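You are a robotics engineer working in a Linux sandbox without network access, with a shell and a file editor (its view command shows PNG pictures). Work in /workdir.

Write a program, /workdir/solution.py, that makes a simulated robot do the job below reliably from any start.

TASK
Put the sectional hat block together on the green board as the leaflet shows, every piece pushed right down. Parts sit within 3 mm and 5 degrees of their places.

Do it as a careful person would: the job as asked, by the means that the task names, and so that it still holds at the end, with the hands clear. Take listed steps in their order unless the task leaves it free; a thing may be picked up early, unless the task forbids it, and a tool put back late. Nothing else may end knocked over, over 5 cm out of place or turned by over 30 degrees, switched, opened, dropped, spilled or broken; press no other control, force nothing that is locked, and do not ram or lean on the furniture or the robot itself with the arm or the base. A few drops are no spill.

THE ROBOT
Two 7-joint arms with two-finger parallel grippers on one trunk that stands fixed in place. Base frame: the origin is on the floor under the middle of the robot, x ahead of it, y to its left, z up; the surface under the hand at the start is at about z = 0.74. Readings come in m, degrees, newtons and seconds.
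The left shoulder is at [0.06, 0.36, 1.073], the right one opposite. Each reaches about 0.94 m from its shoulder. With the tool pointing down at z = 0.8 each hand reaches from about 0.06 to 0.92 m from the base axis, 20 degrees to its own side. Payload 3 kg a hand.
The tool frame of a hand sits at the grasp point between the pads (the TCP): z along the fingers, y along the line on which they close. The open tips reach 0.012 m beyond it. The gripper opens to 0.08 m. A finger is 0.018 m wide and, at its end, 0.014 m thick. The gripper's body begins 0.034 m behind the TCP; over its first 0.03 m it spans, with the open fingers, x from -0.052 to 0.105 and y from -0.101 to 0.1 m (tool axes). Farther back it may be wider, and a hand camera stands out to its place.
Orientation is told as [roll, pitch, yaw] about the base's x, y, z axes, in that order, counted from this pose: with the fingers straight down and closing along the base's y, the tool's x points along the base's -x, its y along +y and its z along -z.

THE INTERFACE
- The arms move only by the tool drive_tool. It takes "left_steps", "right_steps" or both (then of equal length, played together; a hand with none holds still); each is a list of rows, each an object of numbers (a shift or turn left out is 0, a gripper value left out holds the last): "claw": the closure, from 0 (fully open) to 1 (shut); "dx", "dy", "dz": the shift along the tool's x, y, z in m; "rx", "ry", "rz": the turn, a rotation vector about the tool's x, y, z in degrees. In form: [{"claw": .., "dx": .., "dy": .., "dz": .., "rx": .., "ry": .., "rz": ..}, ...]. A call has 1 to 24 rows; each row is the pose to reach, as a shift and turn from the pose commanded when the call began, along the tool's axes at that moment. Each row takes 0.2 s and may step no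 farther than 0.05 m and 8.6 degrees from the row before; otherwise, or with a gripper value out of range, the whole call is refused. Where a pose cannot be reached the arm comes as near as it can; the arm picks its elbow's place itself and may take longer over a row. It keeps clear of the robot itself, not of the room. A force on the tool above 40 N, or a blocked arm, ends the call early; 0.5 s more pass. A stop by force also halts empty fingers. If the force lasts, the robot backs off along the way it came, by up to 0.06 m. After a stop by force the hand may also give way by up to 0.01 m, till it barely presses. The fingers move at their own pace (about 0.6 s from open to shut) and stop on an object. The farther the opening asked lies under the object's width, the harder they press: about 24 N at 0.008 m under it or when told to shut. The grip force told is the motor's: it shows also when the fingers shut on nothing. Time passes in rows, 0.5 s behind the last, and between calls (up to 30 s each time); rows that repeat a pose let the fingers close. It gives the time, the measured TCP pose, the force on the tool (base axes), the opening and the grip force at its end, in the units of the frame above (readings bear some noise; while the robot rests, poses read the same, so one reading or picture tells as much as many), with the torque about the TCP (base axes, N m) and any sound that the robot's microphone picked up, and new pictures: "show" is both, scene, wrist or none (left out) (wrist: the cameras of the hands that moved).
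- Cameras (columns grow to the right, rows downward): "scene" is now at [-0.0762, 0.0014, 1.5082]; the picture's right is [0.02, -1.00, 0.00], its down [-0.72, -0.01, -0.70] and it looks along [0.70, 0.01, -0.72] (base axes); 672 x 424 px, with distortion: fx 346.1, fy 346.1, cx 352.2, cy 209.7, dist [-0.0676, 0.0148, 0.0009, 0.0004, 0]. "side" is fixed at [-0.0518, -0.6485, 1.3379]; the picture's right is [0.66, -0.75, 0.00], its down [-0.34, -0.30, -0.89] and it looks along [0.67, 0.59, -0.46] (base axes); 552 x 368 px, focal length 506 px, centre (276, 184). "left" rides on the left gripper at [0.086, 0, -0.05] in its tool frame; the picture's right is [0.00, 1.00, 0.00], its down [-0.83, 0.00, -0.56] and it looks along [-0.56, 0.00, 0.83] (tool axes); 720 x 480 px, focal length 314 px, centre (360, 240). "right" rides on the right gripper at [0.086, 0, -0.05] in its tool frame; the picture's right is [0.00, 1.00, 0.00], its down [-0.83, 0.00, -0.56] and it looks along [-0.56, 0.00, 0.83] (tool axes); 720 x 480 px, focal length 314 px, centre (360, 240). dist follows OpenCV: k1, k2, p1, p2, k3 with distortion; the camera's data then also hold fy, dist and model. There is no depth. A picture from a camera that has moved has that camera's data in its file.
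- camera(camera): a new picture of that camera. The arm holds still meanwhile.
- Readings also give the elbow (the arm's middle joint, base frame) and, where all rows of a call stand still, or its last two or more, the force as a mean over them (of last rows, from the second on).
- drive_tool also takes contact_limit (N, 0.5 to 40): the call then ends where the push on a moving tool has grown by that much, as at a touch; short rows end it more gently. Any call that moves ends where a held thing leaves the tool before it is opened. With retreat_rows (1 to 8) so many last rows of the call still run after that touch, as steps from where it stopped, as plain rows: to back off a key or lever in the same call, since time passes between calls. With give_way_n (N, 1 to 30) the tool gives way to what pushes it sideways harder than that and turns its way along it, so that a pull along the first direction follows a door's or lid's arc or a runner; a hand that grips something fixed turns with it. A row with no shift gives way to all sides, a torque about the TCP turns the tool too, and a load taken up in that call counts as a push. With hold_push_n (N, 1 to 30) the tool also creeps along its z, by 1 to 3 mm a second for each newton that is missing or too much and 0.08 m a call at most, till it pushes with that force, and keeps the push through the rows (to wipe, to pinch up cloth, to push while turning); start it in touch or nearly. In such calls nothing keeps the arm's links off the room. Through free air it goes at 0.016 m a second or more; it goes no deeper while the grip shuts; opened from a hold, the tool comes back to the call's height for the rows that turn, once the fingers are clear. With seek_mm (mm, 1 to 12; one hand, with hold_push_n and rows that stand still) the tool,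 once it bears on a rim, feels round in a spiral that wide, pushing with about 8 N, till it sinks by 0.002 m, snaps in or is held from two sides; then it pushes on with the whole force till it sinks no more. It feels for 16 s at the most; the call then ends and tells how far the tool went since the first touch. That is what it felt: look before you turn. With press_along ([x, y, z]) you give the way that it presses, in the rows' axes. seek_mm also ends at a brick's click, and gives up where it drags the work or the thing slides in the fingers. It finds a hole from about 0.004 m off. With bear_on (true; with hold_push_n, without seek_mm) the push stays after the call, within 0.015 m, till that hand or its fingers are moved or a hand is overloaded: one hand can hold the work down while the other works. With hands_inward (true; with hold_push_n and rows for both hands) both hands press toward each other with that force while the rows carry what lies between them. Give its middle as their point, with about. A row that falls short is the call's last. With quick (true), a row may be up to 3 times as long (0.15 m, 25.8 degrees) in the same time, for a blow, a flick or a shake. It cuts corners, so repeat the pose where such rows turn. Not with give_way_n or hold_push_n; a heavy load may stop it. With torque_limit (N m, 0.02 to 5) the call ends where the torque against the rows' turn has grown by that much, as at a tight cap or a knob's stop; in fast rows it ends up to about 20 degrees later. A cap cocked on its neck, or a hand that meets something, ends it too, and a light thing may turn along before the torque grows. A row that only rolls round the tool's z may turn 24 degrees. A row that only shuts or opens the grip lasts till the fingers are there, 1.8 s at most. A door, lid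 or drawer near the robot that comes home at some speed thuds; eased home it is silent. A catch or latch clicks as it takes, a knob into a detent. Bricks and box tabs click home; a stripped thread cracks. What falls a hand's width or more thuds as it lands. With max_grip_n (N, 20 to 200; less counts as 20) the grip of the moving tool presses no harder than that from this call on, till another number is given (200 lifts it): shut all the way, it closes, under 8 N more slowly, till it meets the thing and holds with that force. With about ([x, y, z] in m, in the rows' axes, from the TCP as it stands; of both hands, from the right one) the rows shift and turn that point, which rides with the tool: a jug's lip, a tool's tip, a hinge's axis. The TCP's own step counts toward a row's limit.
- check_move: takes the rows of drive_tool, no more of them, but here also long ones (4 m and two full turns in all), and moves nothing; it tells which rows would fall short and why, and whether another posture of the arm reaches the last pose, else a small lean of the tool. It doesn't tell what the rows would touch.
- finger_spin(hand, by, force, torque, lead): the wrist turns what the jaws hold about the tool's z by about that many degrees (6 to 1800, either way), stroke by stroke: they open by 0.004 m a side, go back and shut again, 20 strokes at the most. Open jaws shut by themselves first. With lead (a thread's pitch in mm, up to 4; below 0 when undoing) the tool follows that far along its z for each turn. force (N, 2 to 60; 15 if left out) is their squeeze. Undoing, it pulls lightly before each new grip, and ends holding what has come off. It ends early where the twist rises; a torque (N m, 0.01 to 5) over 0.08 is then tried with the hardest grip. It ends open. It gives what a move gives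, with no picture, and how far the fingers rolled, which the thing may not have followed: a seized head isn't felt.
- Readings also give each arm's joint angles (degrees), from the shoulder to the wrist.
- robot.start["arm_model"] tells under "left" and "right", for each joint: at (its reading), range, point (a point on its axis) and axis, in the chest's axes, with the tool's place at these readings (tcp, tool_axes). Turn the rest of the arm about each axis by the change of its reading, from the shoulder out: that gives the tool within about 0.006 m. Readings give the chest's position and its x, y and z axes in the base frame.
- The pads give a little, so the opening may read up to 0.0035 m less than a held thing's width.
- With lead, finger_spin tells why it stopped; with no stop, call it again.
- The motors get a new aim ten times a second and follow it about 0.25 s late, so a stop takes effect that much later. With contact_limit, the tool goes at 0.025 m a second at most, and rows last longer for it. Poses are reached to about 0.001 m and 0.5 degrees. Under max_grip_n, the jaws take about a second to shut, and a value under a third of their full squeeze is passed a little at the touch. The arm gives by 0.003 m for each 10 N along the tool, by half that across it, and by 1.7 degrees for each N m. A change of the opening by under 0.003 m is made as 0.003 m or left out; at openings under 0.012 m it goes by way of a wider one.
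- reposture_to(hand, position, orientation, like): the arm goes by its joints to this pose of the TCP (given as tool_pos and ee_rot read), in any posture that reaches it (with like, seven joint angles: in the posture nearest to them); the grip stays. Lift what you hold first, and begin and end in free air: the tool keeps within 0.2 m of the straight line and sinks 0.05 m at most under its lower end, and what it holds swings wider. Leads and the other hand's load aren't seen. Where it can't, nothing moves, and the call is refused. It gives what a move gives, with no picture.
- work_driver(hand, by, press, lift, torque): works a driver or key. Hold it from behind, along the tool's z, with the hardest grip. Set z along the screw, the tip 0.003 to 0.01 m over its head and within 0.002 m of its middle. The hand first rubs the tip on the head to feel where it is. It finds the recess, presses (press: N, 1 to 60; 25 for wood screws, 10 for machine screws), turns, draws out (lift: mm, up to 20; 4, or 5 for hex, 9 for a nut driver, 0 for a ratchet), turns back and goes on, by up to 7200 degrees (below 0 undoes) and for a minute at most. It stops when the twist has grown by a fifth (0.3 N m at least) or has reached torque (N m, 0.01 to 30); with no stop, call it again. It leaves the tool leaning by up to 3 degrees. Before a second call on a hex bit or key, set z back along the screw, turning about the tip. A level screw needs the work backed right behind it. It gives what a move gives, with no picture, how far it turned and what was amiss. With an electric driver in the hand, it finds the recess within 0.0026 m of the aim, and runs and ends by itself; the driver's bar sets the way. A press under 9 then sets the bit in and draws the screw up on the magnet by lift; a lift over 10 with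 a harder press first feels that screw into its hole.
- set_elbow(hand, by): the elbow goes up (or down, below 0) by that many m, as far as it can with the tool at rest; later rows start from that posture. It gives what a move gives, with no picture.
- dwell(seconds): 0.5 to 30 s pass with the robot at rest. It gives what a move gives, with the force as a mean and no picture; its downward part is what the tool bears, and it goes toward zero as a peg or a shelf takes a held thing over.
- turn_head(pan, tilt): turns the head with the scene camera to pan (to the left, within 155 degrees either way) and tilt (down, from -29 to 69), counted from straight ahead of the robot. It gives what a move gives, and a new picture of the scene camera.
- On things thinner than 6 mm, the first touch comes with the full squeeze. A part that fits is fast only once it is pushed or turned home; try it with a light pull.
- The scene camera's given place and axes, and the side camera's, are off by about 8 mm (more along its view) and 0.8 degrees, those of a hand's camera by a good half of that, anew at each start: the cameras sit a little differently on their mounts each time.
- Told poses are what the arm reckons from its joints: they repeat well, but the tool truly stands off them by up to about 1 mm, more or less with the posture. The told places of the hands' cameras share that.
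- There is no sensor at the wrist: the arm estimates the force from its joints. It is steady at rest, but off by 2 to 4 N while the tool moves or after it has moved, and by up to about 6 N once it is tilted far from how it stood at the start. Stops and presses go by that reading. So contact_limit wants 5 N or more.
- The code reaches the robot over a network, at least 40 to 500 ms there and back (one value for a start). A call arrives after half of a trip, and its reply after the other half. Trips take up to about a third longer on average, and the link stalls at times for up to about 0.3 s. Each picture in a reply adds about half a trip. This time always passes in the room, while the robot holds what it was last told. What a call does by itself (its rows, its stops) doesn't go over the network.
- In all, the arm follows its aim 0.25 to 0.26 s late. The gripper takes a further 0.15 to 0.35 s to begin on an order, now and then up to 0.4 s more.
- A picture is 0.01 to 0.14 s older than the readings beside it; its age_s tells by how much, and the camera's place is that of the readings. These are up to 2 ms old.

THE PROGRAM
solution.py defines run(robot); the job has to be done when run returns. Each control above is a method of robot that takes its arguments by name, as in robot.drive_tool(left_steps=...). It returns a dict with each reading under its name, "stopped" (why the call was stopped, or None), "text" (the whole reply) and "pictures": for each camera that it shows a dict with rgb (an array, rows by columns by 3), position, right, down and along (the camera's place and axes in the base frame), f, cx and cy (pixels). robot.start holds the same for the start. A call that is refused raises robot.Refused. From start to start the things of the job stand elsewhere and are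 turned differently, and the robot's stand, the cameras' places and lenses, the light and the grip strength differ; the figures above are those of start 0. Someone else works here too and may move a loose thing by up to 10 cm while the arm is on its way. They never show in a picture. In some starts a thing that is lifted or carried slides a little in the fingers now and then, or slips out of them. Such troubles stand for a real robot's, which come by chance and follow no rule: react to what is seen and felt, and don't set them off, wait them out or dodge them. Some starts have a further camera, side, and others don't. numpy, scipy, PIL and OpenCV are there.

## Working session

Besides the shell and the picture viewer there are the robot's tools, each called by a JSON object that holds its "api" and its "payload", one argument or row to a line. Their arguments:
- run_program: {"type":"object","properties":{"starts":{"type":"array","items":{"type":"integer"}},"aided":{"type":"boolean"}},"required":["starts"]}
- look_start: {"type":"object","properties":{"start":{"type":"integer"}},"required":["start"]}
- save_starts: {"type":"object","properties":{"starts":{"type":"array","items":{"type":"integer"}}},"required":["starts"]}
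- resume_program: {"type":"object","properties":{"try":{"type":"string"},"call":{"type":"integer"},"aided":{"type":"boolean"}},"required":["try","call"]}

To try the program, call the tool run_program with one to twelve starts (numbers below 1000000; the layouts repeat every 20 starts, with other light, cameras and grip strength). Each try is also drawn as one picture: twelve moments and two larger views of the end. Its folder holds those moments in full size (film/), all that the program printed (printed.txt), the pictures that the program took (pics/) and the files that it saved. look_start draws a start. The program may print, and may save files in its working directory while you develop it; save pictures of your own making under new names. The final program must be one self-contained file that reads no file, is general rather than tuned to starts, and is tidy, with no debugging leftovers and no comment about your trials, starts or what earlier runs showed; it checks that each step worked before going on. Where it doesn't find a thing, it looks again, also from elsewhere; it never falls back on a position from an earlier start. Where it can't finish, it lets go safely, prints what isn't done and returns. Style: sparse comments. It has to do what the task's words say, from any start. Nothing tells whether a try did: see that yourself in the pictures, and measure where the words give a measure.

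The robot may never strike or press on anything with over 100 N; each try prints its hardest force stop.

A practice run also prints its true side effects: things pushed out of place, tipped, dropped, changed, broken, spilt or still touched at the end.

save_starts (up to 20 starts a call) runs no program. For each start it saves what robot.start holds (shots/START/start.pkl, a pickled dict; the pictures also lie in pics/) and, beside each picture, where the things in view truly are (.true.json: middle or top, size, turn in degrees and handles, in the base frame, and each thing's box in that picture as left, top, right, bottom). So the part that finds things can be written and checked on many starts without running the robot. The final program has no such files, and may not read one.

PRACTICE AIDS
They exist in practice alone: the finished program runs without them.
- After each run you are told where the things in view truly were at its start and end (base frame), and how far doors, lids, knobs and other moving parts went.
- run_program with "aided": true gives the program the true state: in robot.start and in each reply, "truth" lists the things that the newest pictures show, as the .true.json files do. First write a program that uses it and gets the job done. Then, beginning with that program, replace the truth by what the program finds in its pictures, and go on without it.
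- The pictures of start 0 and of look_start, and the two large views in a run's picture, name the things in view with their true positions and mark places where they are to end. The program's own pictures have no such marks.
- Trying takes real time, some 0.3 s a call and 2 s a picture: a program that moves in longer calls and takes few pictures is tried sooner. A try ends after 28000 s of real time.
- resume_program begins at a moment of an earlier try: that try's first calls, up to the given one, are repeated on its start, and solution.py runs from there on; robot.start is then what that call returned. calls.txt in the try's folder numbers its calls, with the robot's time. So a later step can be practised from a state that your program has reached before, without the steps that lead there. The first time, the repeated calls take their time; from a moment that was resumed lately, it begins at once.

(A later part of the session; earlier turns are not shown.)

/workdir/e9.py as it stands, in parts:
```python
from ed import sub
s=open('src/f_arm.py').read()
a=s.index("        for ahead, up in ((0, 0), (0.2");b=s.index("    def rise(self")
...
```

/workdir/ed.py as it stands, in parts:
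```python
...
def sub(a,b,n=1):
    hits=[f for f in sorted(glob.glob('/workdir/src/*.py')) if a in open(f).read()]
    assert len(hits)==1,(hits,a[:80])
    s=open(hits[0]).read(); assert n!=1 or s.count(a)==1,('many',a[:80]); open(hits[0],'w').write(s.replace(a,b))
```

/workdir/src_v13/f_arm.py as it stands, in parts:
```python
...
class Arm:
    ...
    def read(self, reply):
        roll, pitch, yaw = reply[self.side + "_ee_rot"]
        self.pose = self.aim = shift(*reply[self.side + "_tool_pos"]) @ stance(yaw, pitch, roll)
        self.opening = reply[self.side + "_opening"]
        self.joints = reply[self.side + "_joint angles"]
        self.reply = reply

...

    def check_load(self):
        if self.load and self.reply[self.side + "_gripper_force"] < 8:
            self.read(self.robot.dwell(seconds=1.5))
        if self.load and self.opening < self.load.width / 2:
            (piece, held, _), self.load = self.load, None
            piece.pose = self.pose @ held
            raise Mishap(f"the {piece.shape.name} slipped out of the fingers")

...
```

View /workdir/tmp/m.png

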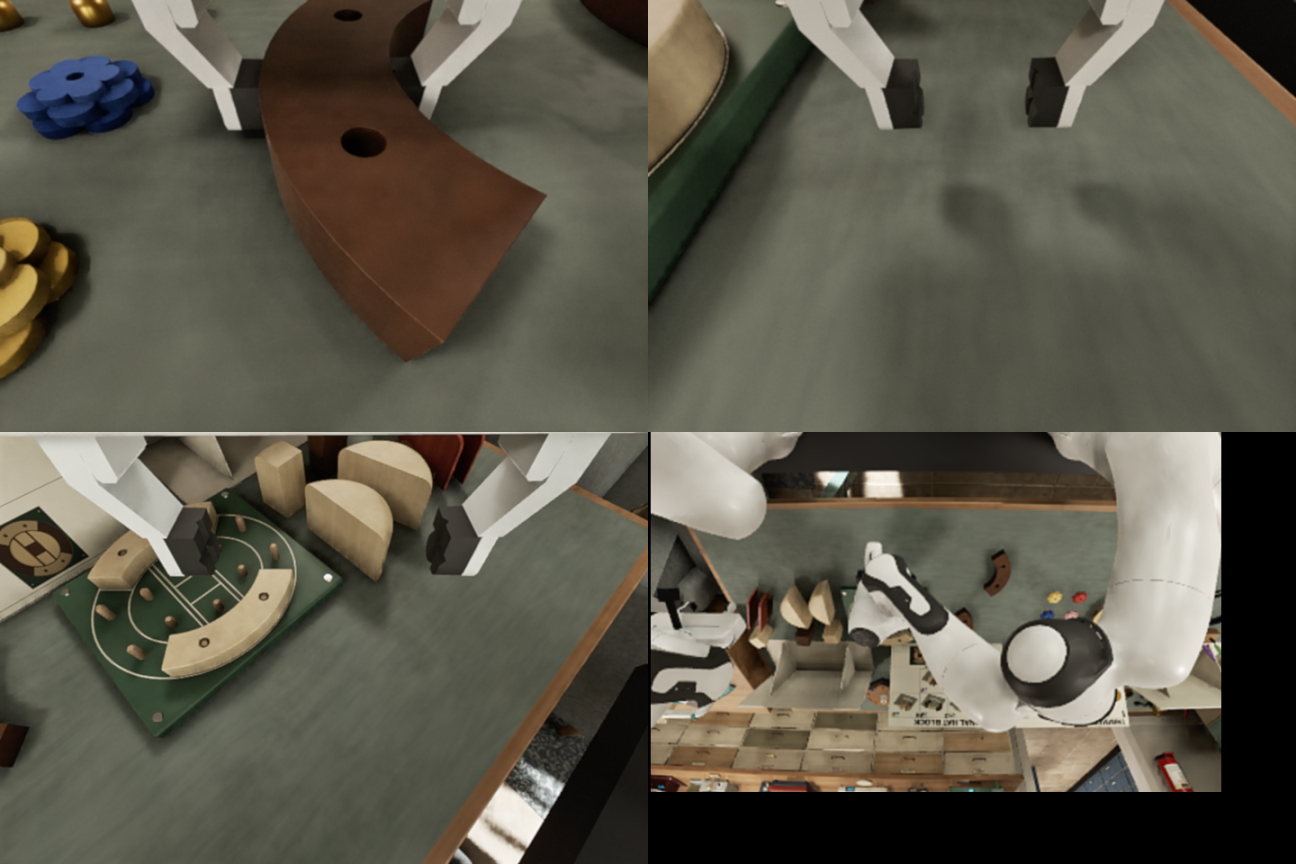

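View /workdir/tmp/m2.png

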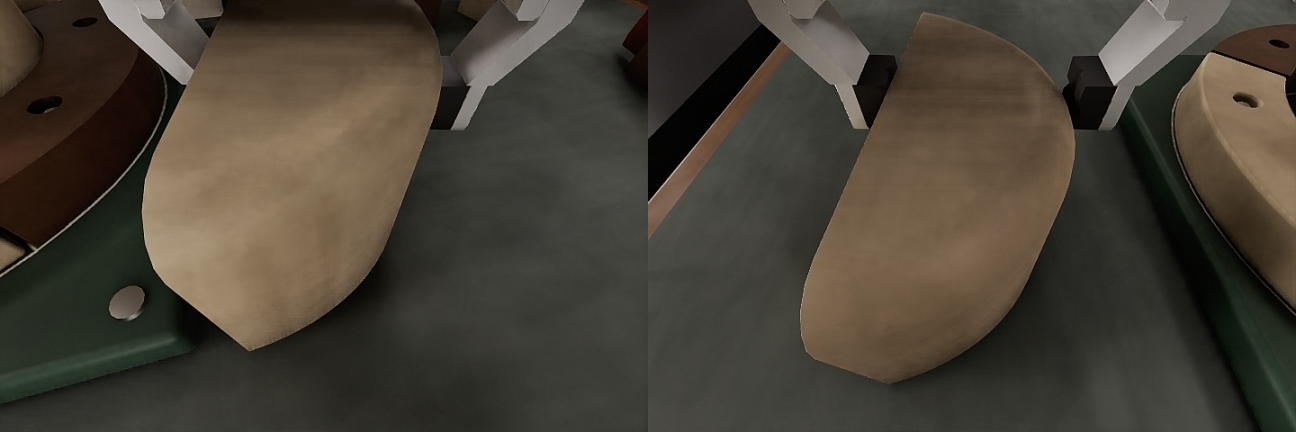

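```bash
cd /workdir && for d in runs/059_* runs/060_* runs/065_* runs/066_* runs/071_*; do n=$(grep -c dwell $d/calls.txt); s=$(grep -c "slipped out" $d/printed.txt); f=$(grep -c "passed its limit" $d/printed.txt); [ "$n" != "$s" ] && echo "$d dwell $n slipped $s force $f: $(grep dwell $d/calls.txt | cut -d' ' -f1 | tr '\n' ' ')"; done; echo done
```

```text
runs/059_start182 dwell 2 slipped 4 force 0: 122 380 
runs/060_start188 dwell 4 slipped 7 force 1: 345 383 568 598 
runs/060_start195 dwell 0 slipped 2 force 0: 
runs/065_start224 dwell 0 slipped 1 force 0: 
runs/066_start232 dwell 5 slipped 4 force 1: 113 115 117 315 420 
runs/066_start234 dwell 0 slipped 1 force 0: 
runs/066_start236 dwell 0 slipped 3 force 0: 
runs/066_start238 dwell 0 slipped 1 force 0: 
runs/066_start239 dwell 1 slipped 2 force 0: 89 
runs/071_start12 dwell 0 slipped 3 force 0: 
runs/071_start15 dwell 1 slipped 5 force 0: 86 
runs/071_start19 dwell 0 slipped 2 force 0: 
runs/071_start2 dwell 5 slipped 4 force 1: 164 166 169 171 436 
runs/071_start35 dwell 0 slipped 3 force 0: 
runs/071_start5 dwell 1 slipped 5 force 1: 225 
runs/071_start6 dwell 0 slipped 4 force 0: 
runs/071_start9 dwell 0 slipped 3 force 0: 
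done
```

```bash
cd /workdir && cat > tmp/e.py <<'EOF'
from ed import sub
sub('src/f_arm.py','''    def check_load(self):
        if self.load and self.reply[self.side + "_gripper_force"] < 8:
            self.read(self.robot.dwell(seconds=1.5))
        if self.load and self.opening < self.load.width / 2:
''','''    def is_slack(self):
        return self.reply[self.side + "_gripper_force"] < 8

    def check_load(self):
        if self.load and self.is_slack():
            self.read(self.robot.dwell(seconds=1.5))
        if self.load and (self.is_slack() or self.opening < self.load.width / 2):
''')
EOF
cat ed.py; PYTHONPATH=. python tmp/e.py && diff -r src src_v13; python strip.py && cp solution.py final_v7.py && cp -r src src_v14; diff final_v6.py final_v7.py
```

```text
import glob
def sub(a,b,n=1):
    hits=[f for f in sorted(glob.glob('/workdir/src/*.py')) if a in open(f).read()]
    assert len(hits)==1,(hits,a[:80])
    s=open(hits[0]).read(); assert n!=1 or s.count(a)==1,('many',a[:80]); open(hits[0],'w').write(s.replace(a,b))
undefined set()
unused set() set()
1913 lines; longest 120
1344c1344,1346
<         cost = MEETING_COSTS.copy()
---
>         cost = MEETING_COSTS + self.relief.fall_risk(poses, self.shape)
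>         # A hand whose camera faces the robot ends up twisted, which matters less for the one that leaves empty.
>         cost += 8 * ((poses @ tools[1])[:, 0, 0] > 0.7)
1354c1356
< MEETING_GRID = box_corners((0.42, 0.48), (0.87, 0.92), range(-45, 46, 15))
---
> MEETING_GRID = box_corners((0.42, 0.47, 0.52), (0.87, 0.92), range(-45, 46, 15))Traceback (most recent call last):
  File "/workdir/tmp/e.py", line 2, in <module>
    sub('src/f_arm.py','''    def check_load(self):
    ~~~^^^^^^^^^^^^^^^^^^^^^^^^^^^^^^^^^^^^^^^^^^^^
            if self.load and self.reply[self.side + "_gripper_force"] < 8:
            ^^^^^^^^^^^^^^^^^^^^^^^^^^^^^^^^^^^^^^^^^^^^^^^^^^^^^^^^^^^^^^
    ...<8 lines>...
            if self.load and (self.is_slack() or self.opening < self.load.width / 2):
            ^^^^^^^^^^^^^^^^^^^^^^^^^^^^^^^^^^^^^^^^^^^^^^^^^^^^^^^^^^^^^^^^^^^^^^^^^
    ''')
    ^^^^
  File "/workdir/ed.py", line 4, in sub
    assert len(hits)==1,(hits,a[:80])
           ^^^^^^^^^^^^
AssertionError: ([], 'src/f_arm.py')
```

```bash
cd /workdir && sed -i "s#sub('src/f_arm.py',#sub(#" tmp/e.py && PYTHONPATH=. python tmp/e.py && python strip.py && cp solution.py final_v7.py && rm -rf src_v14 && cp -r src src_v14; diff final_v6.py final_v7.py; grep -n -E "inject|truth|open\(|pickle|log\(" solution.py
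```

```text
undefined set()
unused set() set()
1916 lines; longest 120
916a917,919
>     def is_slack(self):
>         return self.reply[self.side + "_gripper_force"] < 8
> 
918c921
<         if self.load and self.reply[self.side + "_gripper_force"] < 8:
---
>         if self.load and self.is_slack():
920c923
<         if self.load and self.opening < self.load.width / 2:
---
>         if self.load and (self.is_slack() or self.opening < self.load.width / 2):
1344c1347,1349
<         cost = MEETING_COSTS.copy()
---
>         cost = MEETING_COSTS + self.relief.fall_risk(poses, self.shape)
>         # A hand whose camera faces the robot ends up twisted, which matters less for the one that leaves empty.
>         cost += 8 * ((poses @ tools[1])[:, 0, 0] > 0.7)
1354c1359
< MEETING_GRID = box_corners((0.42, 0.48), (0.87, 0.92), range(-45, 46, 15))
---
> MEETING_GRID = box_corners((0.42, 0.47, 0.52), (0.87, 0.92), range(-45, 46, 15))
461:# The band of redness, log((R + 15) / (G + 15)) with the table as grey, that each wood shows at these levels of R.
471:    tint = np.log((red + 15) / (green + 15))
524:    grey = np.log(view.sample(view.rgb.mean(2), pixels) + 20)
577:    ridge = -150 * gaussian_filter1d(np.log(colours.mean(2) + 30), 3.2, axis=1, order=2)
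```

{"api": "run_program", "payload": {
  "starts": [240,241,242,243,244,245,246,247,248,249],
  "aided": false
}}

```text
start 240: the program ran to its end; ended at 791 s after 403 calls; force stops 0; side effects: none; picture: runs/072_start240/film.png
truly, at the start (base frame, m): long brim piece middle [0.616, 0.214, 0.752], turned -3.0 degrees; short brim piece middle [0.69, 0.3, 0.752], turned 90.0 degrees; crown end piece middle [0.602, -0.195, 0.777], turned -95.0 degrees; crown side piece middle [0.723, -0.165, 0.777], turned -88.0 degrees; sizing slip middle [0.64, -0.362, 0.782], turned -90.0 degrees; long brim piece middle [0.69, 0.38, 0.752], turned 0.0 degrees; short brim piece middle [0.713, 0.469, 0.752], turned 95.0 degrees; crown end piece middle [0.628, -0.292, 0.777], turned -81.0 degrees; crown side piece middle [0.769, -0.34, 0.777], turned -111.0 degrees; sizing slip middle [0.64, -0.398, 0.782], turned -90.0 degrees; crown wedge middle [0.656, -0.471, 0.777], turned 7.0 degrees; slip holder middle [0.64, -0.38, 0.751], turned -90.0 degrees; leaflet middle [0.938, 0.209, 0.873], turned -90.0 degrees
truly, at the end (base frame, m): long brim piece middle [0.606, 0.02, 0.77], turned 90.0 degrees; short brim piece middle [0.692, -0.077, 0.77], turned -90.0 degrees; crown end piece middle [0.692, -0.039, 0.795], turned -90.0 degrees; crown side piece middle [0.739, 0.02, 0.795], turned -90.0 degrees; sizing slip middle [0.69, -0.006, 0.795], turned -90.0 degrees; long brim piece middle [0.778, 0.02, 0.77], turned -90.0 degrees; short brim piece middle [0.692, 0.117, 0.77], turned 90.0 degrees; crown end piece middle [0.692, 0.079, 0.795], turned 90.0 degrees; crown side piece middle [0.645, 0.02, 0.795], turned 90.0 degrees; sizing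 slip middle [0.69, 0.046, 0.795], turned 90.0 degrees; crown wedge middle [0.692, 0.02, 0.795], turned -90.0 degrees; yellow felt flower middle [0.605, 0.58, 0.746], turned -67.0 degrees; slip holder middle [0.64, -0.38, 0.751], turned -90.0 degrees; red felt flower middle [0.605, 0.665, 0.746], turned -90.0 degrees; blue felt flower middle [0.69, 0.58, 0.746], turned -21.0 degrees
The hat block is together.

start 241: the program ran to its end; ended at 748 s after 385 calls; force stops 0; side effects: none; picture: runs/072_start241/film.png
truly, at the start (base frame, m): long brim piece middle [0.59, 0.17, 0.752], turned 0.0 degrees; short brim piece middle [0.59, 0.25, 0.752], turned 90.0 degrees; crown end piece middle [0.543, -0.234, 0.777], turned -88.0 degrees; crown side piece middle [0.66, -0.253, 0.777], turned 83.0 degrees; sizing slip middle [0.521, -0.413, 0.782], turned -87.0 degrees; long brim piece middle [0.574, 0.333, 0.752], turned 1.0 degrees; short brim piece middle [0.621, 0.436, 0.752], turned 86.0 degrees; crown end piece middle [0.52, -0.329, 0.777], turned -104.0 degrees; crown side piece middle [0.62, -0.514, 0.777], turned 73.0 degrees; sizing slip middle [0.522, -0.449, 0.782], turned -87.0 degrees; crown wedge middle [0.655, -0.348, 0.777], turned -108.0 degrees; slip holder middle [0.522, -0.43, 0.751], turned -87.0 degrees; leaflet middle [0.826, -0.32, 0.873], turned 90.0 degrees
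truly, at the end (base frame, m): long brim piece middle [0.678, -0.03, 0.77], turned -90.0 degrees; short brim piece middle [0.592, -0.127, 0.77], turned -91.0 degrees; crown end piece middle [0.592, -0.089, 0.795], turned -90.0 degrees; crown side piece middle [0.545, -0.031, 0.795], turned 90.0 degrees; sizing slip middle [0.592, -0.004, 0.795], turned 90.0 degrees; long brim piece middle [0.506, -0.03, 0.77], turned 90.0 degrees; short brim piece middle [0.592, 0.067, 0.77], turned 90.0 degrees; crown end piece middle [0.592, 0.029, 0.795], turned 90.0 degrees; crown side piece middle [0.639, -0.031, 0.795], turned -90.0 degrees; sizing slip middle [0.59, -0.057, 0.795], turned -90.0 degrees; crown wedge middle [0.592, -0.03, 0.795], turned -90.0 degrees; yellow felt flower middle [0.505, 0.53, 0.746], turned -67.0 degrees; slip holder middle [0.522, -0.431, 0.751], turned -87.0 degrees; red felt flower middle [0.505, 0.615, 0.746], turned -90.0 degrees; blue felt flower middle [0.59, 0.53, 0.746], turned -21.0 degrees; pink felt flower middle [0.59, 0.615, 0.746], turned -44.0 degrees
Looking again: the long brim piece is no longer in its place.
The hat block is together.

start 242: the program ran to its end; ended at 834 s after 400 calls; force stops 0; side effects: none; picture: runs/072_start242/film.png
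truly, at the start (base frame, m): long brim piece middle [0.632, 0.058, 0.752], turned 0.0 degrees; short brim piece middle [0.685, 0.138, 0.752], turned 90.0 degrees; crown end piece middle [0.559, -0.337, 0.777], turned -91.0 degrees; crown side piece middle [0.695, -0.323, 0.777], turned -86.0 degrees; sizing slip middle [0.594, -0.535, 0.782], turned -111.0 degrees; long brim piece middle [0.643, 0.232, 0.752], turned 2.0 degrees; short brim piece middle [0.613, 0.324, 0.752], turned 84.0 degrees; crown end piece middle [0.584, -0.433, 0.777], turned -77.0 degrees; crown side piece middle [0.717, -0.595, 0.777], turned -153.0 degrees; sizing slip middle [0.582, -0.569, 0.782], turned -111.0 degrees; crown wedge middle [0.702, -0.425, 0.777], turned -100.0 degrees; leaflet middle [0.883, 0.085, 0.873], turned -90.0 degrees; slip holder middle [0.588, -0.552, 0.751], turned -111.0 degrees; grooved post middle [1.045, 0.185, 0.816], turned 0.0 degrees; post holder middle [1.045, 0.095, 0.755], turned 90.0 degrees; gilt press button middle [0.72, 0.405, 0.747], turned -90.0 degrees
truly, at the end (base frame, m): long brim piece middle [0.728, -0.13, 0.77], turned -90.0 degrees; short brim piece middle [0.642, -0.227, 0.77], turned -90.0 degrees; crown end piece middle [0.642, -0.189, 0.795], turned -90.0 degrees; crown side piece middle [0.689, -0.131, 0.795], turned -90.0 degrees; sizing slip middle [0.64, -0.104, 0.795], turned 90.0 degrees; long brim piece middle [0.556, -0.13, 0.77], turned 90.0 degrees; short brim piece middle [0.642, -0.033, 0.77], turned 90.0 degrees; crown end piece middle [0.642, -0.071, 0.795], turned 90.0 degrees; crown side piece middle [0.595, -0.131, 0.795], turned 90.0 degrees; sizing slip middle [0.641, -0.157, 0.795], turned -90.0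 degrees; crown wedge middle [0.642, -0.13, 0.795], turned -90.0 degrees; red felt flower middle [0.555, 0.515, 0.746], turned -90.0 degrees; yellow felt flower middle [0.555, 0.43, 0.746], turned -67.0 degrees; slip holder middle [0.588, -0.552, 0.751], turned -111.0 degrees; pink felt flower middle [0.64, 0.515, 0.746], turned -44.0 degrees; blue felt flower middle [0.64, 0.43, 0.746], turned -21.0 degrees
The hat block is together.

start 243: the program ran to its end; ended at 956 s after 406 calls; force stops 0; side effects: none; picture: runs/072_start243/film.png
truly, at the start (base frame, m): long brim piece middle [0.69, 0.22, 0.752], turned 0.0 degrees; short brim piece middle [0.69, 0.3, 0.752], turned 90.0 degrees; crown end piece middle [0.6, -0.159, 0.777], turned 129.0 degrees; crown side piece middle [0.75, -0.198, 0.777], turned -85.0 degrees; sizing slip middle [0.52, -0.385, 0.782], turned -67.0 degrees; long brim piece middle [0.69, 0.38, 0.752], turned 0.0 degrees; short brim piece middle [0.673, 0.469, 0.752], turned 94.0 degrees; crown end piece middle [0.621, -0.289, 0.777], turned -80.0 degrees; crown side piece middle [0.755, -0.279, 0.777], turned 30.0 degrees; sizing slip middle [0.534, -0.418, 0.782], turned -67.0 degrees; crown wedge middle [0.766, -0.42, 0.777], turned 93.0 degrees; slip holder middle [0.527, -0.401, 0.751], turned -67.0 degrees; leaflet middle [0.925, 0.208, 0.873], turned -85.0 degrees
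truly, at the end (base frame, m): long brim piece middle [0.606, 0.02, 0.77], turned 90.0 degrees; short brim piece middle [0.692, -0.078, 0.77], turned -90.0 degrees; crown end piece middle [0.692, -0.039, 0.795], turned -90.0 degrees; crown side piece middle [0.739, 0.021, 0.795], turned -90.0 degrees; sizing slip middle [0.694, 0.047, 0.795], turned 90.0 degrees; long brim piece middle [0.777, 0.02, 0.77], turned -90.0 degrees; short brim piece middle [0.693, 0.117, 0.77], turned 90.0 degrees; crown end piece middle [0.693, 0.079, 0.795], turned 90.0 degrees; crown side piece middle [0.645, 0.021, 0.795], turned 90.0 degrees; sizing slip middle [0.69, -0.006, 0.795], turned -90.0 degrees; crown wedge middle [0.692, 0.021, 0.795], turned 90.0 degrees; slip holder middle [0.527, -0.401, 0.751], turned -67.0 degrees; yellow felt flower middle [0.605, 0.58, 0.746], turned -67.0 degrees; red felt flower middle [0.605, 0.665, 0.746], turned -90.0 degrees; blue felt flower middle [0.69, 0.58, 0.746], turned -21.0 degrees
truly, parts that move: iron heat dial turns from 0 (shut) to 270 (open) degrees: 0 at the start, 0 to 0 on the way, 0 at the end
Looking again: the crown wedge sits askew in the fingers.
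The hat block is together.

start 244: the program ran to its end; ended at 718 s after 379 calls; force stops 0; side effects: none; picture: runs/072_start244/film.png
truly, at the start (base frame, m): long brim piece middle [0.609, 0.163, 0.752], turned 0.0 degrees; short brim piece middle [0.59, 0.25, 0.752], turned 90.0 degrees; crown end piece middle [0.515, -0.246, 0.777], turned -92.0 degrees; crown side piece middle [0.662, -0.228, 0.777], turned -105.0 degrees; sizing slip middle [0.542, -0.437, 0.782], turned -114.0 degrees; long brim piece middle [0.586, 0.342, 0.752], turned 2.0 degrees; short brim piece middle [0.621, 0.431, 0.752], turned 87.0 degrees; crown end piece middle [0.524, -0.329, 0.777], turned -96.0 degrees; crown side piece middle [0.671, -0.445, 0.777], turned -91.0 degrees; sizing slip middle [0.527, -0.47, 0.782], turned -114.0 degrees; crown wedge middle [0.662, -0.365, 0.777], turned 16.0 degrees; slip holder middle [0.534, -0.454, 0.751], turned -114.0 degrees; leaflet middle [0.835, 0.17, 0.873], turned -86.0 degrees; leaflet middle [0.826, -0.32, 0.873], turned 90.0 degrees
truly, at the end (base frame, m): long brim piece middle [0.506, -0.03, 0.77], turned 90.0 degrees; short brim piece middle [0.593, 0.067, 0.77], turned 90.0 degrees; crown end piece middle [0.593, -0.089, 0.795], turned -90.0 degrees; crown side piece middle [0.639, -0.03, 0.795], turned -90.0 degrees; sizing slip middle [0.59, -0.056, 0.795], turned -90.0 degrees; long brim piece middle [0.678, -0.03, 0.77], turned -90.0 degrees; short brim piece middle [0.592, -0.127, 0.77], turned -90.0 degrees; crown end piece middle [0.592, 0.029, 0.795], turned 90.0 degrees; crown side piece middle [0.545, -0.03, 0.795], turned 90.0 degrees; sizing slip middle [0.594, -0.003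, 0.795], turned 90.0 degrees; crown wedge middle [0.593, -0.03, 0.795], turned -90.0 degrees; yellow felt flower middle [0.505, 0.53, 0.746], turned -67.0 degrees; slip holder middle [0.534, -0.454, 0.751], turned -114.0 degrees; red felt flower middle [0.505, 0.615, 0.746], turned -90.0 degrees; blue felt flower middle [0.59, 0.53, 0.746], turned -21.0 degrees; pink felt flower middle [0.59, 0.615, 0.746], turned -44.0 degrees
The hat block is together.

start 245: the program ran to its end; ended at 920 s after 430 calls; force stops 0; side effects: none; picture: runs/072_start245/film.png
truly, at the start (base frame, m): long brim piece middle [0.612, 0.115, 0.752], turned 0.0 degrees; short brim piece middle [0.59, 0.2, 0.752], turned 90.0 degrees; crown end piece middle [0.522, -0.282, 0.777], turned -105.0 degrees; crown side piece middle [0.68, -0.281, 0.777], turned -89.0 degrees; sizing slip middle [0.528, -0.509, 0.782], turned -104.0 degrees; long brim piece middle [0.59, 0.28, 0.752], turned 0.0 degrees; short brim piece middle [0.518, 0.371, 0.752], turned 90.0 degrees; crown end piece middle [0.54, -0.395, 0.777], turned -87.0 degrees; crown side piece middle [0.677, -0.477, 0.777], turned -76.0 degrees; sizing slip middle [0.519, -0.544, 0.782], turned -104.0 degrees; crown wedge middle [0.672, -0.379, 0.777], turned -178.0 degrees; slip holder middle [0.524, -0.527, 0.751], turned -104.0 degrees; leaflet middle [0.826, -0.37, 0.873], turned 90.0 degrees; leaflet middle [0.831, 0.106, 0.873], turned -90.0 degrees
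truly, at the end (base frame, m): long brim piece middle [0.506, -0.08, 0.77], turned 90.0 degrees; short brim piece middle [0.592, -0.178, 0.77], turned -90.0 degrees; crown end piece middle [0.592, -0.14, 0.795], turned -90.0 degrees; crown side piece middle [0.545, -0.081, 0.795], turned 90.0 degrees; sizing slip middle [0.591, -0.054, 0.795], turned 90.0 degrees; long brim piece middle [0.678, -0.08, 0.77], turned -90.0 degrees; short brim piece middle [0.592, 0.017, 0.77], turned 90.0 degrees; crown end piece middle [0.592, -0.021, 0.795], turned 90.0 degrees; crown side piece middle [0.639, -0.081, 0.795], turned -90.0 degrees; sizing slip middle [0.592, -0.107, 0.795], turned -90.0 degrees; crown wedge middle [0.592, -0.081, 0.795], turned 90.0 degrees; yellow felt flower middle [0.505, 0.48, 0.746], turned -67.0 degrees; slip holder middle [0.524, -0.527, 0.751], turned -104.0 degrees; red felt flower middle [0.505, 0.565, 0.746], turned -90.0 degrees; blue felt flower middle [0.59, 0.48, 0.746], turned -21.0 degrees; pink felt flower middle [0.59, 0.565, 0.746], turned -44.0 degrees
The hat block is together.

start 246: the program ran to its end; ended at 746 s after 367 calls; force stops 0; side effects: none; picture: runs/072_start246/film.png
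truly, at the start (base frame, m): long brim piece middle [0.64, 0.27, 0.752], turned 0.0 degrees; short brim piece middle [0.64, 0.35, 0.752], turned 90.0 degrees; crown end piece middle [0.61, -0.143, 0.777], turned -94.0 degrees; crown side piece middle [0.732, -0.151, 0.777], turned -39.0 degrees; sizing slip middle [0.566, -0.324, 0.782], turned -95.0 degrees; long brim piece middle [0.651, 0.465, 0.752], turned 10.0 degrees; short brim piece middle [0.449, 0.44, 0.752], turned -94.0 degrees; crown end piece middle [0.5, -0.237, 0.777], turned -77.0 degrees; crown side piece middle [0.642, -0.263, 0.777], turned -100.0 degrees; sizing slip middle [0.563, -0.359, 0.782], turned -95.0 degrees; crown wedge middle [0.618, -0.427, 0.777], turned -172.0 degrees; slip holder middle [0.565, -0.342, 0.751], turned -95.0 degrees; leaflet middle [0.881, 0.278, 0.873], turned -86.0 degrees; leaflet middle [0.876, -0.22, 0.873], turned 90.0 degrees
truly, at the end (base frame, m): long brim piece middle [0.556, 0.07, 0.77], turned 90.0 degrees; short brim piece middle [0.642, -0.027, 0.77], turned -90.0 degrees; crown end piece middle [0.642, 0.011, 0.795], turned -90.0 degrees; crown side piece middle [0.595, 0.071, 0.795], turned 90.0 degrees; sizing slip middle [0.64, 0.044, 0.795], turned -90.0 degrees; long brim piece middle [0.728, 0.07, 0.77], turned -90.0 degrees; short brim piece middle [0.642, 0.167, 0.77], turned 90.0 degrees; crown end piece middle [0.642, 0.129, 0.795], turned 90.0 degrees; crown side piece middle [0.689, 0.071, 0.795], turned -90.0 degrees; sizing slip middle [0.643, 0.097, 0.795], turned 90.0 degrees; crown wedge middle [0.642, 0.071, 0.795], turned 90.0 degrees; slip holder middle [0.565, -0.342, 0.751], turned -95.0 degrees; yellow felt flower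 middle [0.555, 0.63, 0.746], turned -67.0 degrees; red felt flower middle [0.555, 0.715, 0.746], turned -90.0 degrees; blue felt flower middle [0.64, 0.63, 0.746], turned -21.0 degrees
truly, parts that move: iron heat dial turns from 0 (shut) to 270 (open) degrees: 0 at the start, 0 to 0 on the way, 0 at the end
The hat block is together.

start 247: the program ran to its end; ended at 938 s after 445 calls; force stops 2, the hardest at 40 N; side effects: none; picture: runs/072_start247/film.png
truly, at the start (base frame, m): long brim piece middle [0.678, 0.215, 0.752], turned -2.0 degrees; short brim piece middle [0.69, 0.3, 0.752], turned 90.0 degrees; crown end piece middle [0.554, -0.147, 0.777], turned 64.0 degrees; crown side piece middle [0.736, -0.163, 0.777], turned -96.0 degrees; sizing slip middle [0.591, -0.374, 0.782], turned -61.0 degrees; long brim piece middle [0.69, 0.38, 0.752], turned 0.0 degrees; short brim piece middle [0.646, 0.482, 0.752], turned 105.0 degrees; crown end piece middle [0.66, -0.261, 0.777], turned -92.0 degrees; crown side piece middle [0.746, -0.395, 0.777], turned 11.0 degrees; sizing slip middle [0.608, -0.405, 0.782], turned -61.0 degrees; crown wedge middle [0.783, -0.242, 0.777], turned -90.0 degrees; slip holder middle [0.599, -0.389, 0.751], turned -61.0 degrees; leaflet middle [0.926, -0.27, 0.873], turned 90.0 degrees
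truly, at the end (base frame, m): long brim piece middle [0.606, 0.02, 0.77], turned 90.0 degrees; short brim piece middle [0.692, -0.078, 0.77], turned -90.0 degrees; crown end piece middle [0.692, -0.039, 0.795], turned -90.0 degrees; crown side piece middle [0.739, 0.02, 0.795], turned -90.0 degrees; sizing slip middle [0.692, -0.006, 0.795], turned -90.0 degrees; long brim piece middle [0.778, 0.02, 0.77], turned -90.0 degrees; short brim piece middle [0.692, 0.117, 0.77], turned 90.0 degrees; crown end piece middle [0.692, 0.079, 0.795], turned 90.0 degrees; crown side piece middle [0.645, 0.021, 0.795], turned 90.0 degrees; sizing slip middle [0.694, 0.047, 0.795], turned 90.0 degrees; crown wedge middle [0.693, 0.02, 0.795], turned 90.0 degrees; slip holder middle [0.599, -0.389, 0.751], turned -61.0 degrees; yellow felt flower middle [0.605, 0.58, 0.746], turned -67.0 degrees; red felt flower middle [0.605, 0.665, 0.746], turned -90.0 degrees; blue felt flower middle [0.69, 0.58, 0.746], turned -21.0 degrees
Looking again: the long brim piece slipped out of the fingers.
Looking again: the crown end piece slipped out of the fingers.
The hat block is together.

start 248: the program ran to its end; ended at 873 s after 452 calls; force stops 0; side effects: none; picture: runs/072_start248/film.png
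truly, at the start (base frame, m): long brim piece middle [0.577, 0.219, 0.752], turned 1.0 degrees; short brim piece middle [0.59, 0.3, 0.752], turned 90.0 degrees; crown end piece middle [0.557, -0.186, 0.777], turned 116.0 degrees; crown side piece middle [0.68, -0.204, 0.777], turned -101.0 degrees; sizing slip middle [0.486, -0.388, 0.782], turned -90.0 degrees; long brim piece middle [0.572, 0.394, 0.752], turned 2.0 degrees; short brim piece middle [0.49, 0.489, 0.752], turned 83.0 degrees; crown end piece middle [0.558, -0.289, 0.777], turned -89.0 degrees; crown side piece middle [0.63, -0.39, 0.777], turned -142.0 degrees; sizing slip middle [0.486, -0.424, 0.782], turned -90.0 degrees; crown wedge middle [0.68, -0.301, 0.777], turned -96.0 degrees; leaflet middle [0.848, 0.184, 0.873], turned -90.0 degrees; slip holder middle [0.486, -0.406, 0.751], turned -90.0 degrees; grooved post middle [0.995, 0.155, 0.816], turned 0.0 degrees; leaflet middle [0.826, -0.27, 0.873], turned 90.0 degrees; post holder middle [0.995, 0.245, 0.755], turned 90.0 degrees
truly, at the end (base frame, m): long brim piece middle [0.506, 0.02, 0.77], turned 90.0 degrees; short brim piece middle [0.592, 0.117, 0.77], turned 90.0 degrees; crown end piece middle [0.592, -0.04, 0.795], turned -90.0 degrees; crown side piece middle [0.545, 0.02, 0.795], turned 90.0 degrees; sizing slip middle [0.594, 0.046, 0.795], turned 90.0 degrees; long brim piece middle [0.678, 0.02, 0.77], turned -90.0 degrees; short brim piece middle [0.592, -0.078, 0.77], turned -90.0 degrees; crown end piece middle [0.591, 0.079, 0.795], turned 90.0 degrees; crown side piece middle [0.639, 0.02, 0.795], turned -90.0 degrees; sizing slip middle [0.59, -0.006, 0.795], turned -90.0 degrees; crown wedge middle [0.591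, 0.02, 0.795], turned 90.0 degrees; slip holder middle [0.486, -0.406, 0.751], turned -90.0 degrees; yellow felt flower middle [0.505, 0.58, 0.746], turned -67.0 degrees; red felt flower middle [0.505, 0.665, 0.746], turned -90.0 degrees; blue felt flower middle [0.59, 0.58, 0.746], turned -21.0 degrees; pink felt flower middle [0.59, 0.665, 0.746], turned -44.0 degrees
Looking again: the long brim piece is no longer in its place.
The hat block is together.

start 249: the program ran to its end; ended at 823 s after 409 calls; force stops 0; side effects: none; picture: runs/072_start249/film.png
truly, at the start (base frame, m): long brim piece middle [0.657, 0.263, 0.752], turned 174.0 degrees; short brim piece middle [0.69, 0.35, 0.752], turned 90.0 degrees; crown end piece middle [0.643, -0.126, 0.777], turned -94.0 degrees; crown side piece middle [0.762, -0.12, 0.777], turned -80.0 degrees; sizing slip middle [0.655, -0.362, 0.782], turned -66.0 degrees; long brim piece middle [0.69, 0.43, 0.752], turned 0.0 degrees; short brim piece middle [0.635, 0.523, 0.752], turned 96.0 degrees; crown end piece middle [0.615, -0.236, 0.777], turned -77.0 degrees; crown side piece middle [0.761, -0.286, 0.777], turned -92.0 degrees; sizing slip middle [0.669, -0.394, 0.782], turned -66.0 degrees; crown wedge middle [0.749, -0.207, 0.777], turned 24.0 degrees; slip holder middle [0.662, -0.378, 0.751], turned -66.0 degrees; leaflet middle [0.938, 0.269, 0.873], turned -86.0 degrees
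truly, at the end (base frame, m): long brim piece middle [0.606, 0.07, 0.77], turned 90.0 degrees; short brim piece middle [0.692, -0.027, 0.77], turned -90.0 degrees; crown end piece middle [0.692, 0.13, 0.795], turned 90.0 degrees; crown side piece middle [0.645, 0.071, 0.795], turned 90.0 degrees; sizing slip middle [0.691, 0.097, 0.795], turned 90.0 degrees; long brim piece middle [0.777, 0.07, 0.77], turned -90.0 degrees; short brim piece middle [0.692, 0.167, 0.77], turned 90.0 degrees; crown end piece middle [0.692, 0.011, 0.795], turned -90.0 degrees; crown side piece middle [0.739, 0.071, 0.795], turned -90.0 degrees; sizing slip middle [0.69, 0.045, 0.795], turned -90.0 degrees; crown wedge middle [0.692, 0.07, 0.795], turned -90.0 degrees; yellow felt flower middle [0.605, 0.63, 0.746], turned -67.0 degrees; slip holder middle [0.662, -0.378, 0.751], turned -66.0 degrees; red felt flower middle [0.605, 0.715, 0.746], turned -90.0 degrees
truly, parts that move: iron heat dial turns from 0 (shut) to 270 (open) degrees: 0 at the start, 0 to 0 on the way, 0 at the end
The hat block is together.
```

```bash
cd /workdir; cat aid.py; ls shots | head -30; python - <<'EOF'
import json,glob
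f=sorted(glob.glob('shots/*/pics/*scene.true.json'))[0];print(f)
j=json.load(open(f))
print(json.dumps(j)[:2500])
EOF
```

```text
def near_truth(views,shape,pose,d=.03):
    T=[t for v in views for t in (v.truth or []) if t['name']==shape.name]
    T=[t for t in T if np.linalg.norm(np.array(t['centre'])-apply(pose,[0,0,shape.height/2]))<d]
    return min(T,key=lambda t:np.linalg.norm(np.array(t['centre'])-apply(pose,[0,0,shape.height/2]))) if T else None
def terr(t,shape,pose):
    if t is None: return 'none'
    return 'd %s yaw %.1f tilt %s/%.1f'%(((apply(pose,[0,0,shape.height/2])-t['centre'])*1e3).round(1).tolist(),wrap(yaw_of(pose)-t['yaw']-OFF[shape.name],180 if shape is WEDGE else 360),t['tilt'],tilt_of(pose))
def found(self,piece,support,views): log('  found',piece.shape.name,fmt(piece.pose),round(support,2),terr(near_truth(views,piece.shape,piece.pose),piece.shape,piece.pose))
def check_held(self,arm,view):
    p=view.tool@arm.load.held;sh=arm.load.piece.shape
    if view.truth: log('    truth',terr(near_truth([view],sh,p),sh,p))
def check_seated(self,piece,views):
    if views and views[0].truth: log('    seated truth',terr(near_truth(views,piece.shape,piece.pose),piece.shape,piece.pose))
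Bench.found,Job.check_held,Job.check_seated=found,check_held,check_seated
_run=run
_init=Job.__init__
def init(self,robot): _init(self,robot);JOB.append(self)
Job.__init__=init
def run(robot):
    t=time.process_time()
    try: _run(Proxy(robot))
    finally:
        pickle.dump(SHOTS,open('shots.pkl','wb'));log('cpu',time.process_time()-t,'seated',len(JOB[0].seated()))
0
1
10
11
12
13
14
15
16
17
18
19
2
200
201
202
203
204
205
206
207
208
209
210
211
212
213
214
215
216
shots/0/pics/000_scene.true.json
{"time_s": 0.0, "things": [{"name": "long brim piece", "centre": [0.616, 0.214, 0.752], "size": [0.183, 0.062, 0.024], "yaw": -2.0, "tilt": 0, "foot_top_z": [0.74, 0.764], "box": [272, 201, 299, 251]}, {"name": "short brim piece", "centre": [0.69, 0.3, 0.752], "size": [0.066, 0.163, 0.024], "yaw": 90.0, "tilt": 0, "foot_top_z": [0.74, 0.764], "box": [249, 186, 275, 228]}, {"name": "crown end piece", "centre": [0.602, -0.195, 0.777], "size": [0.058, 0.139, 0.075], "yaw": -95.0, "tilt": 0, "foot_top_z": [0.74, 0.815], "box": [411, 198, 435, 248]}, {"name": "crown side piece", "centre": [0.723, -0.164, 0.777], "size": [0.046, 0.054, 0.075], "yaw": -88.0, "tilt": 0, "foot_top_z": [0.74, 0.815], "box": [400, 181, 419, 209]}, {"name": "sizing slip", "centre": [0.64, -0.362, 0.782], "size": [0.006, 0.143, 0.075], "yaw": -90.0, "tilt": 0, "foot_top_z": [0.745, 0.82], "box": [469, 189, 488, 239]}, {"name": "long brim piece", "centre": [0.69, 0.38, 0.752], "size": [0.183, 0.062, 0.024], "yaw": 0.0, "tilt": 0, "foot_top_z": [0.74, 0.764], "box": [224, 185, 251, 231]}, {"name": "short brim piece", "centre": [0.713, 0.47, 0.752], "size": [0.066, 0.163, 0.024], "yaw": 95.0, "tilt": 0, "foot_top_z": [0.74, 0.764], "box": [198, 182, 225, 222]}, {"name": "crown end piece", "centre": [0.628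, -0.292, 0.777], "size": [0.058, 0.139, 0.075], "yaw": -81.0, "tilt": 0, "foot_top_z": [0.74, 0.815], "box": [437, 193, 468, 243]}, {"name": "crown side piece", "centre": [0.769, -0.34, 0.777], "size": [0.046, 0.054, 0.075], "yaw": -111.0, "tilt": 0, "foot_top_z": [0.74, 0.815], "box": [450, 171, 472, 200]}, {"name": "sizing slip", "centre": [0.64, -0.398, 0.782], "size": [0.006, 0.143, 0.075], "yaw": -90.0, "tilt": 0, "foot_top_z": [0.745, 0.82], "box": [481, 189, 501, 239]}, {"name": "crown wedge", "centre": [0.656, -0.471, 0.777], "size": [0.046, 0.048, 0.075], "yaw": 7.0, "tilt": 0, "foot_top_z": [0.74, 0.815], "box": [500, 195, 526, 223]}, {"name": "slip holder", "centre": [0.64, -0.38, 0.751], "size": [0.062, 0.09, 0.022], "yaw": -90.0, "tilt": 0, "foot_top_z": [0.74, 0.762], "box": [467, 206, 490, 233]}, {"name": "leaflet", "centre": [0.938, 0.209, 0.873], "size": [0.42, 0.193, 0.265], "yaw": -89.0, "tilt": 0, "foot_top_z": [0.74, 1.005], "box": [230, 86, 357, 178]}]}
```

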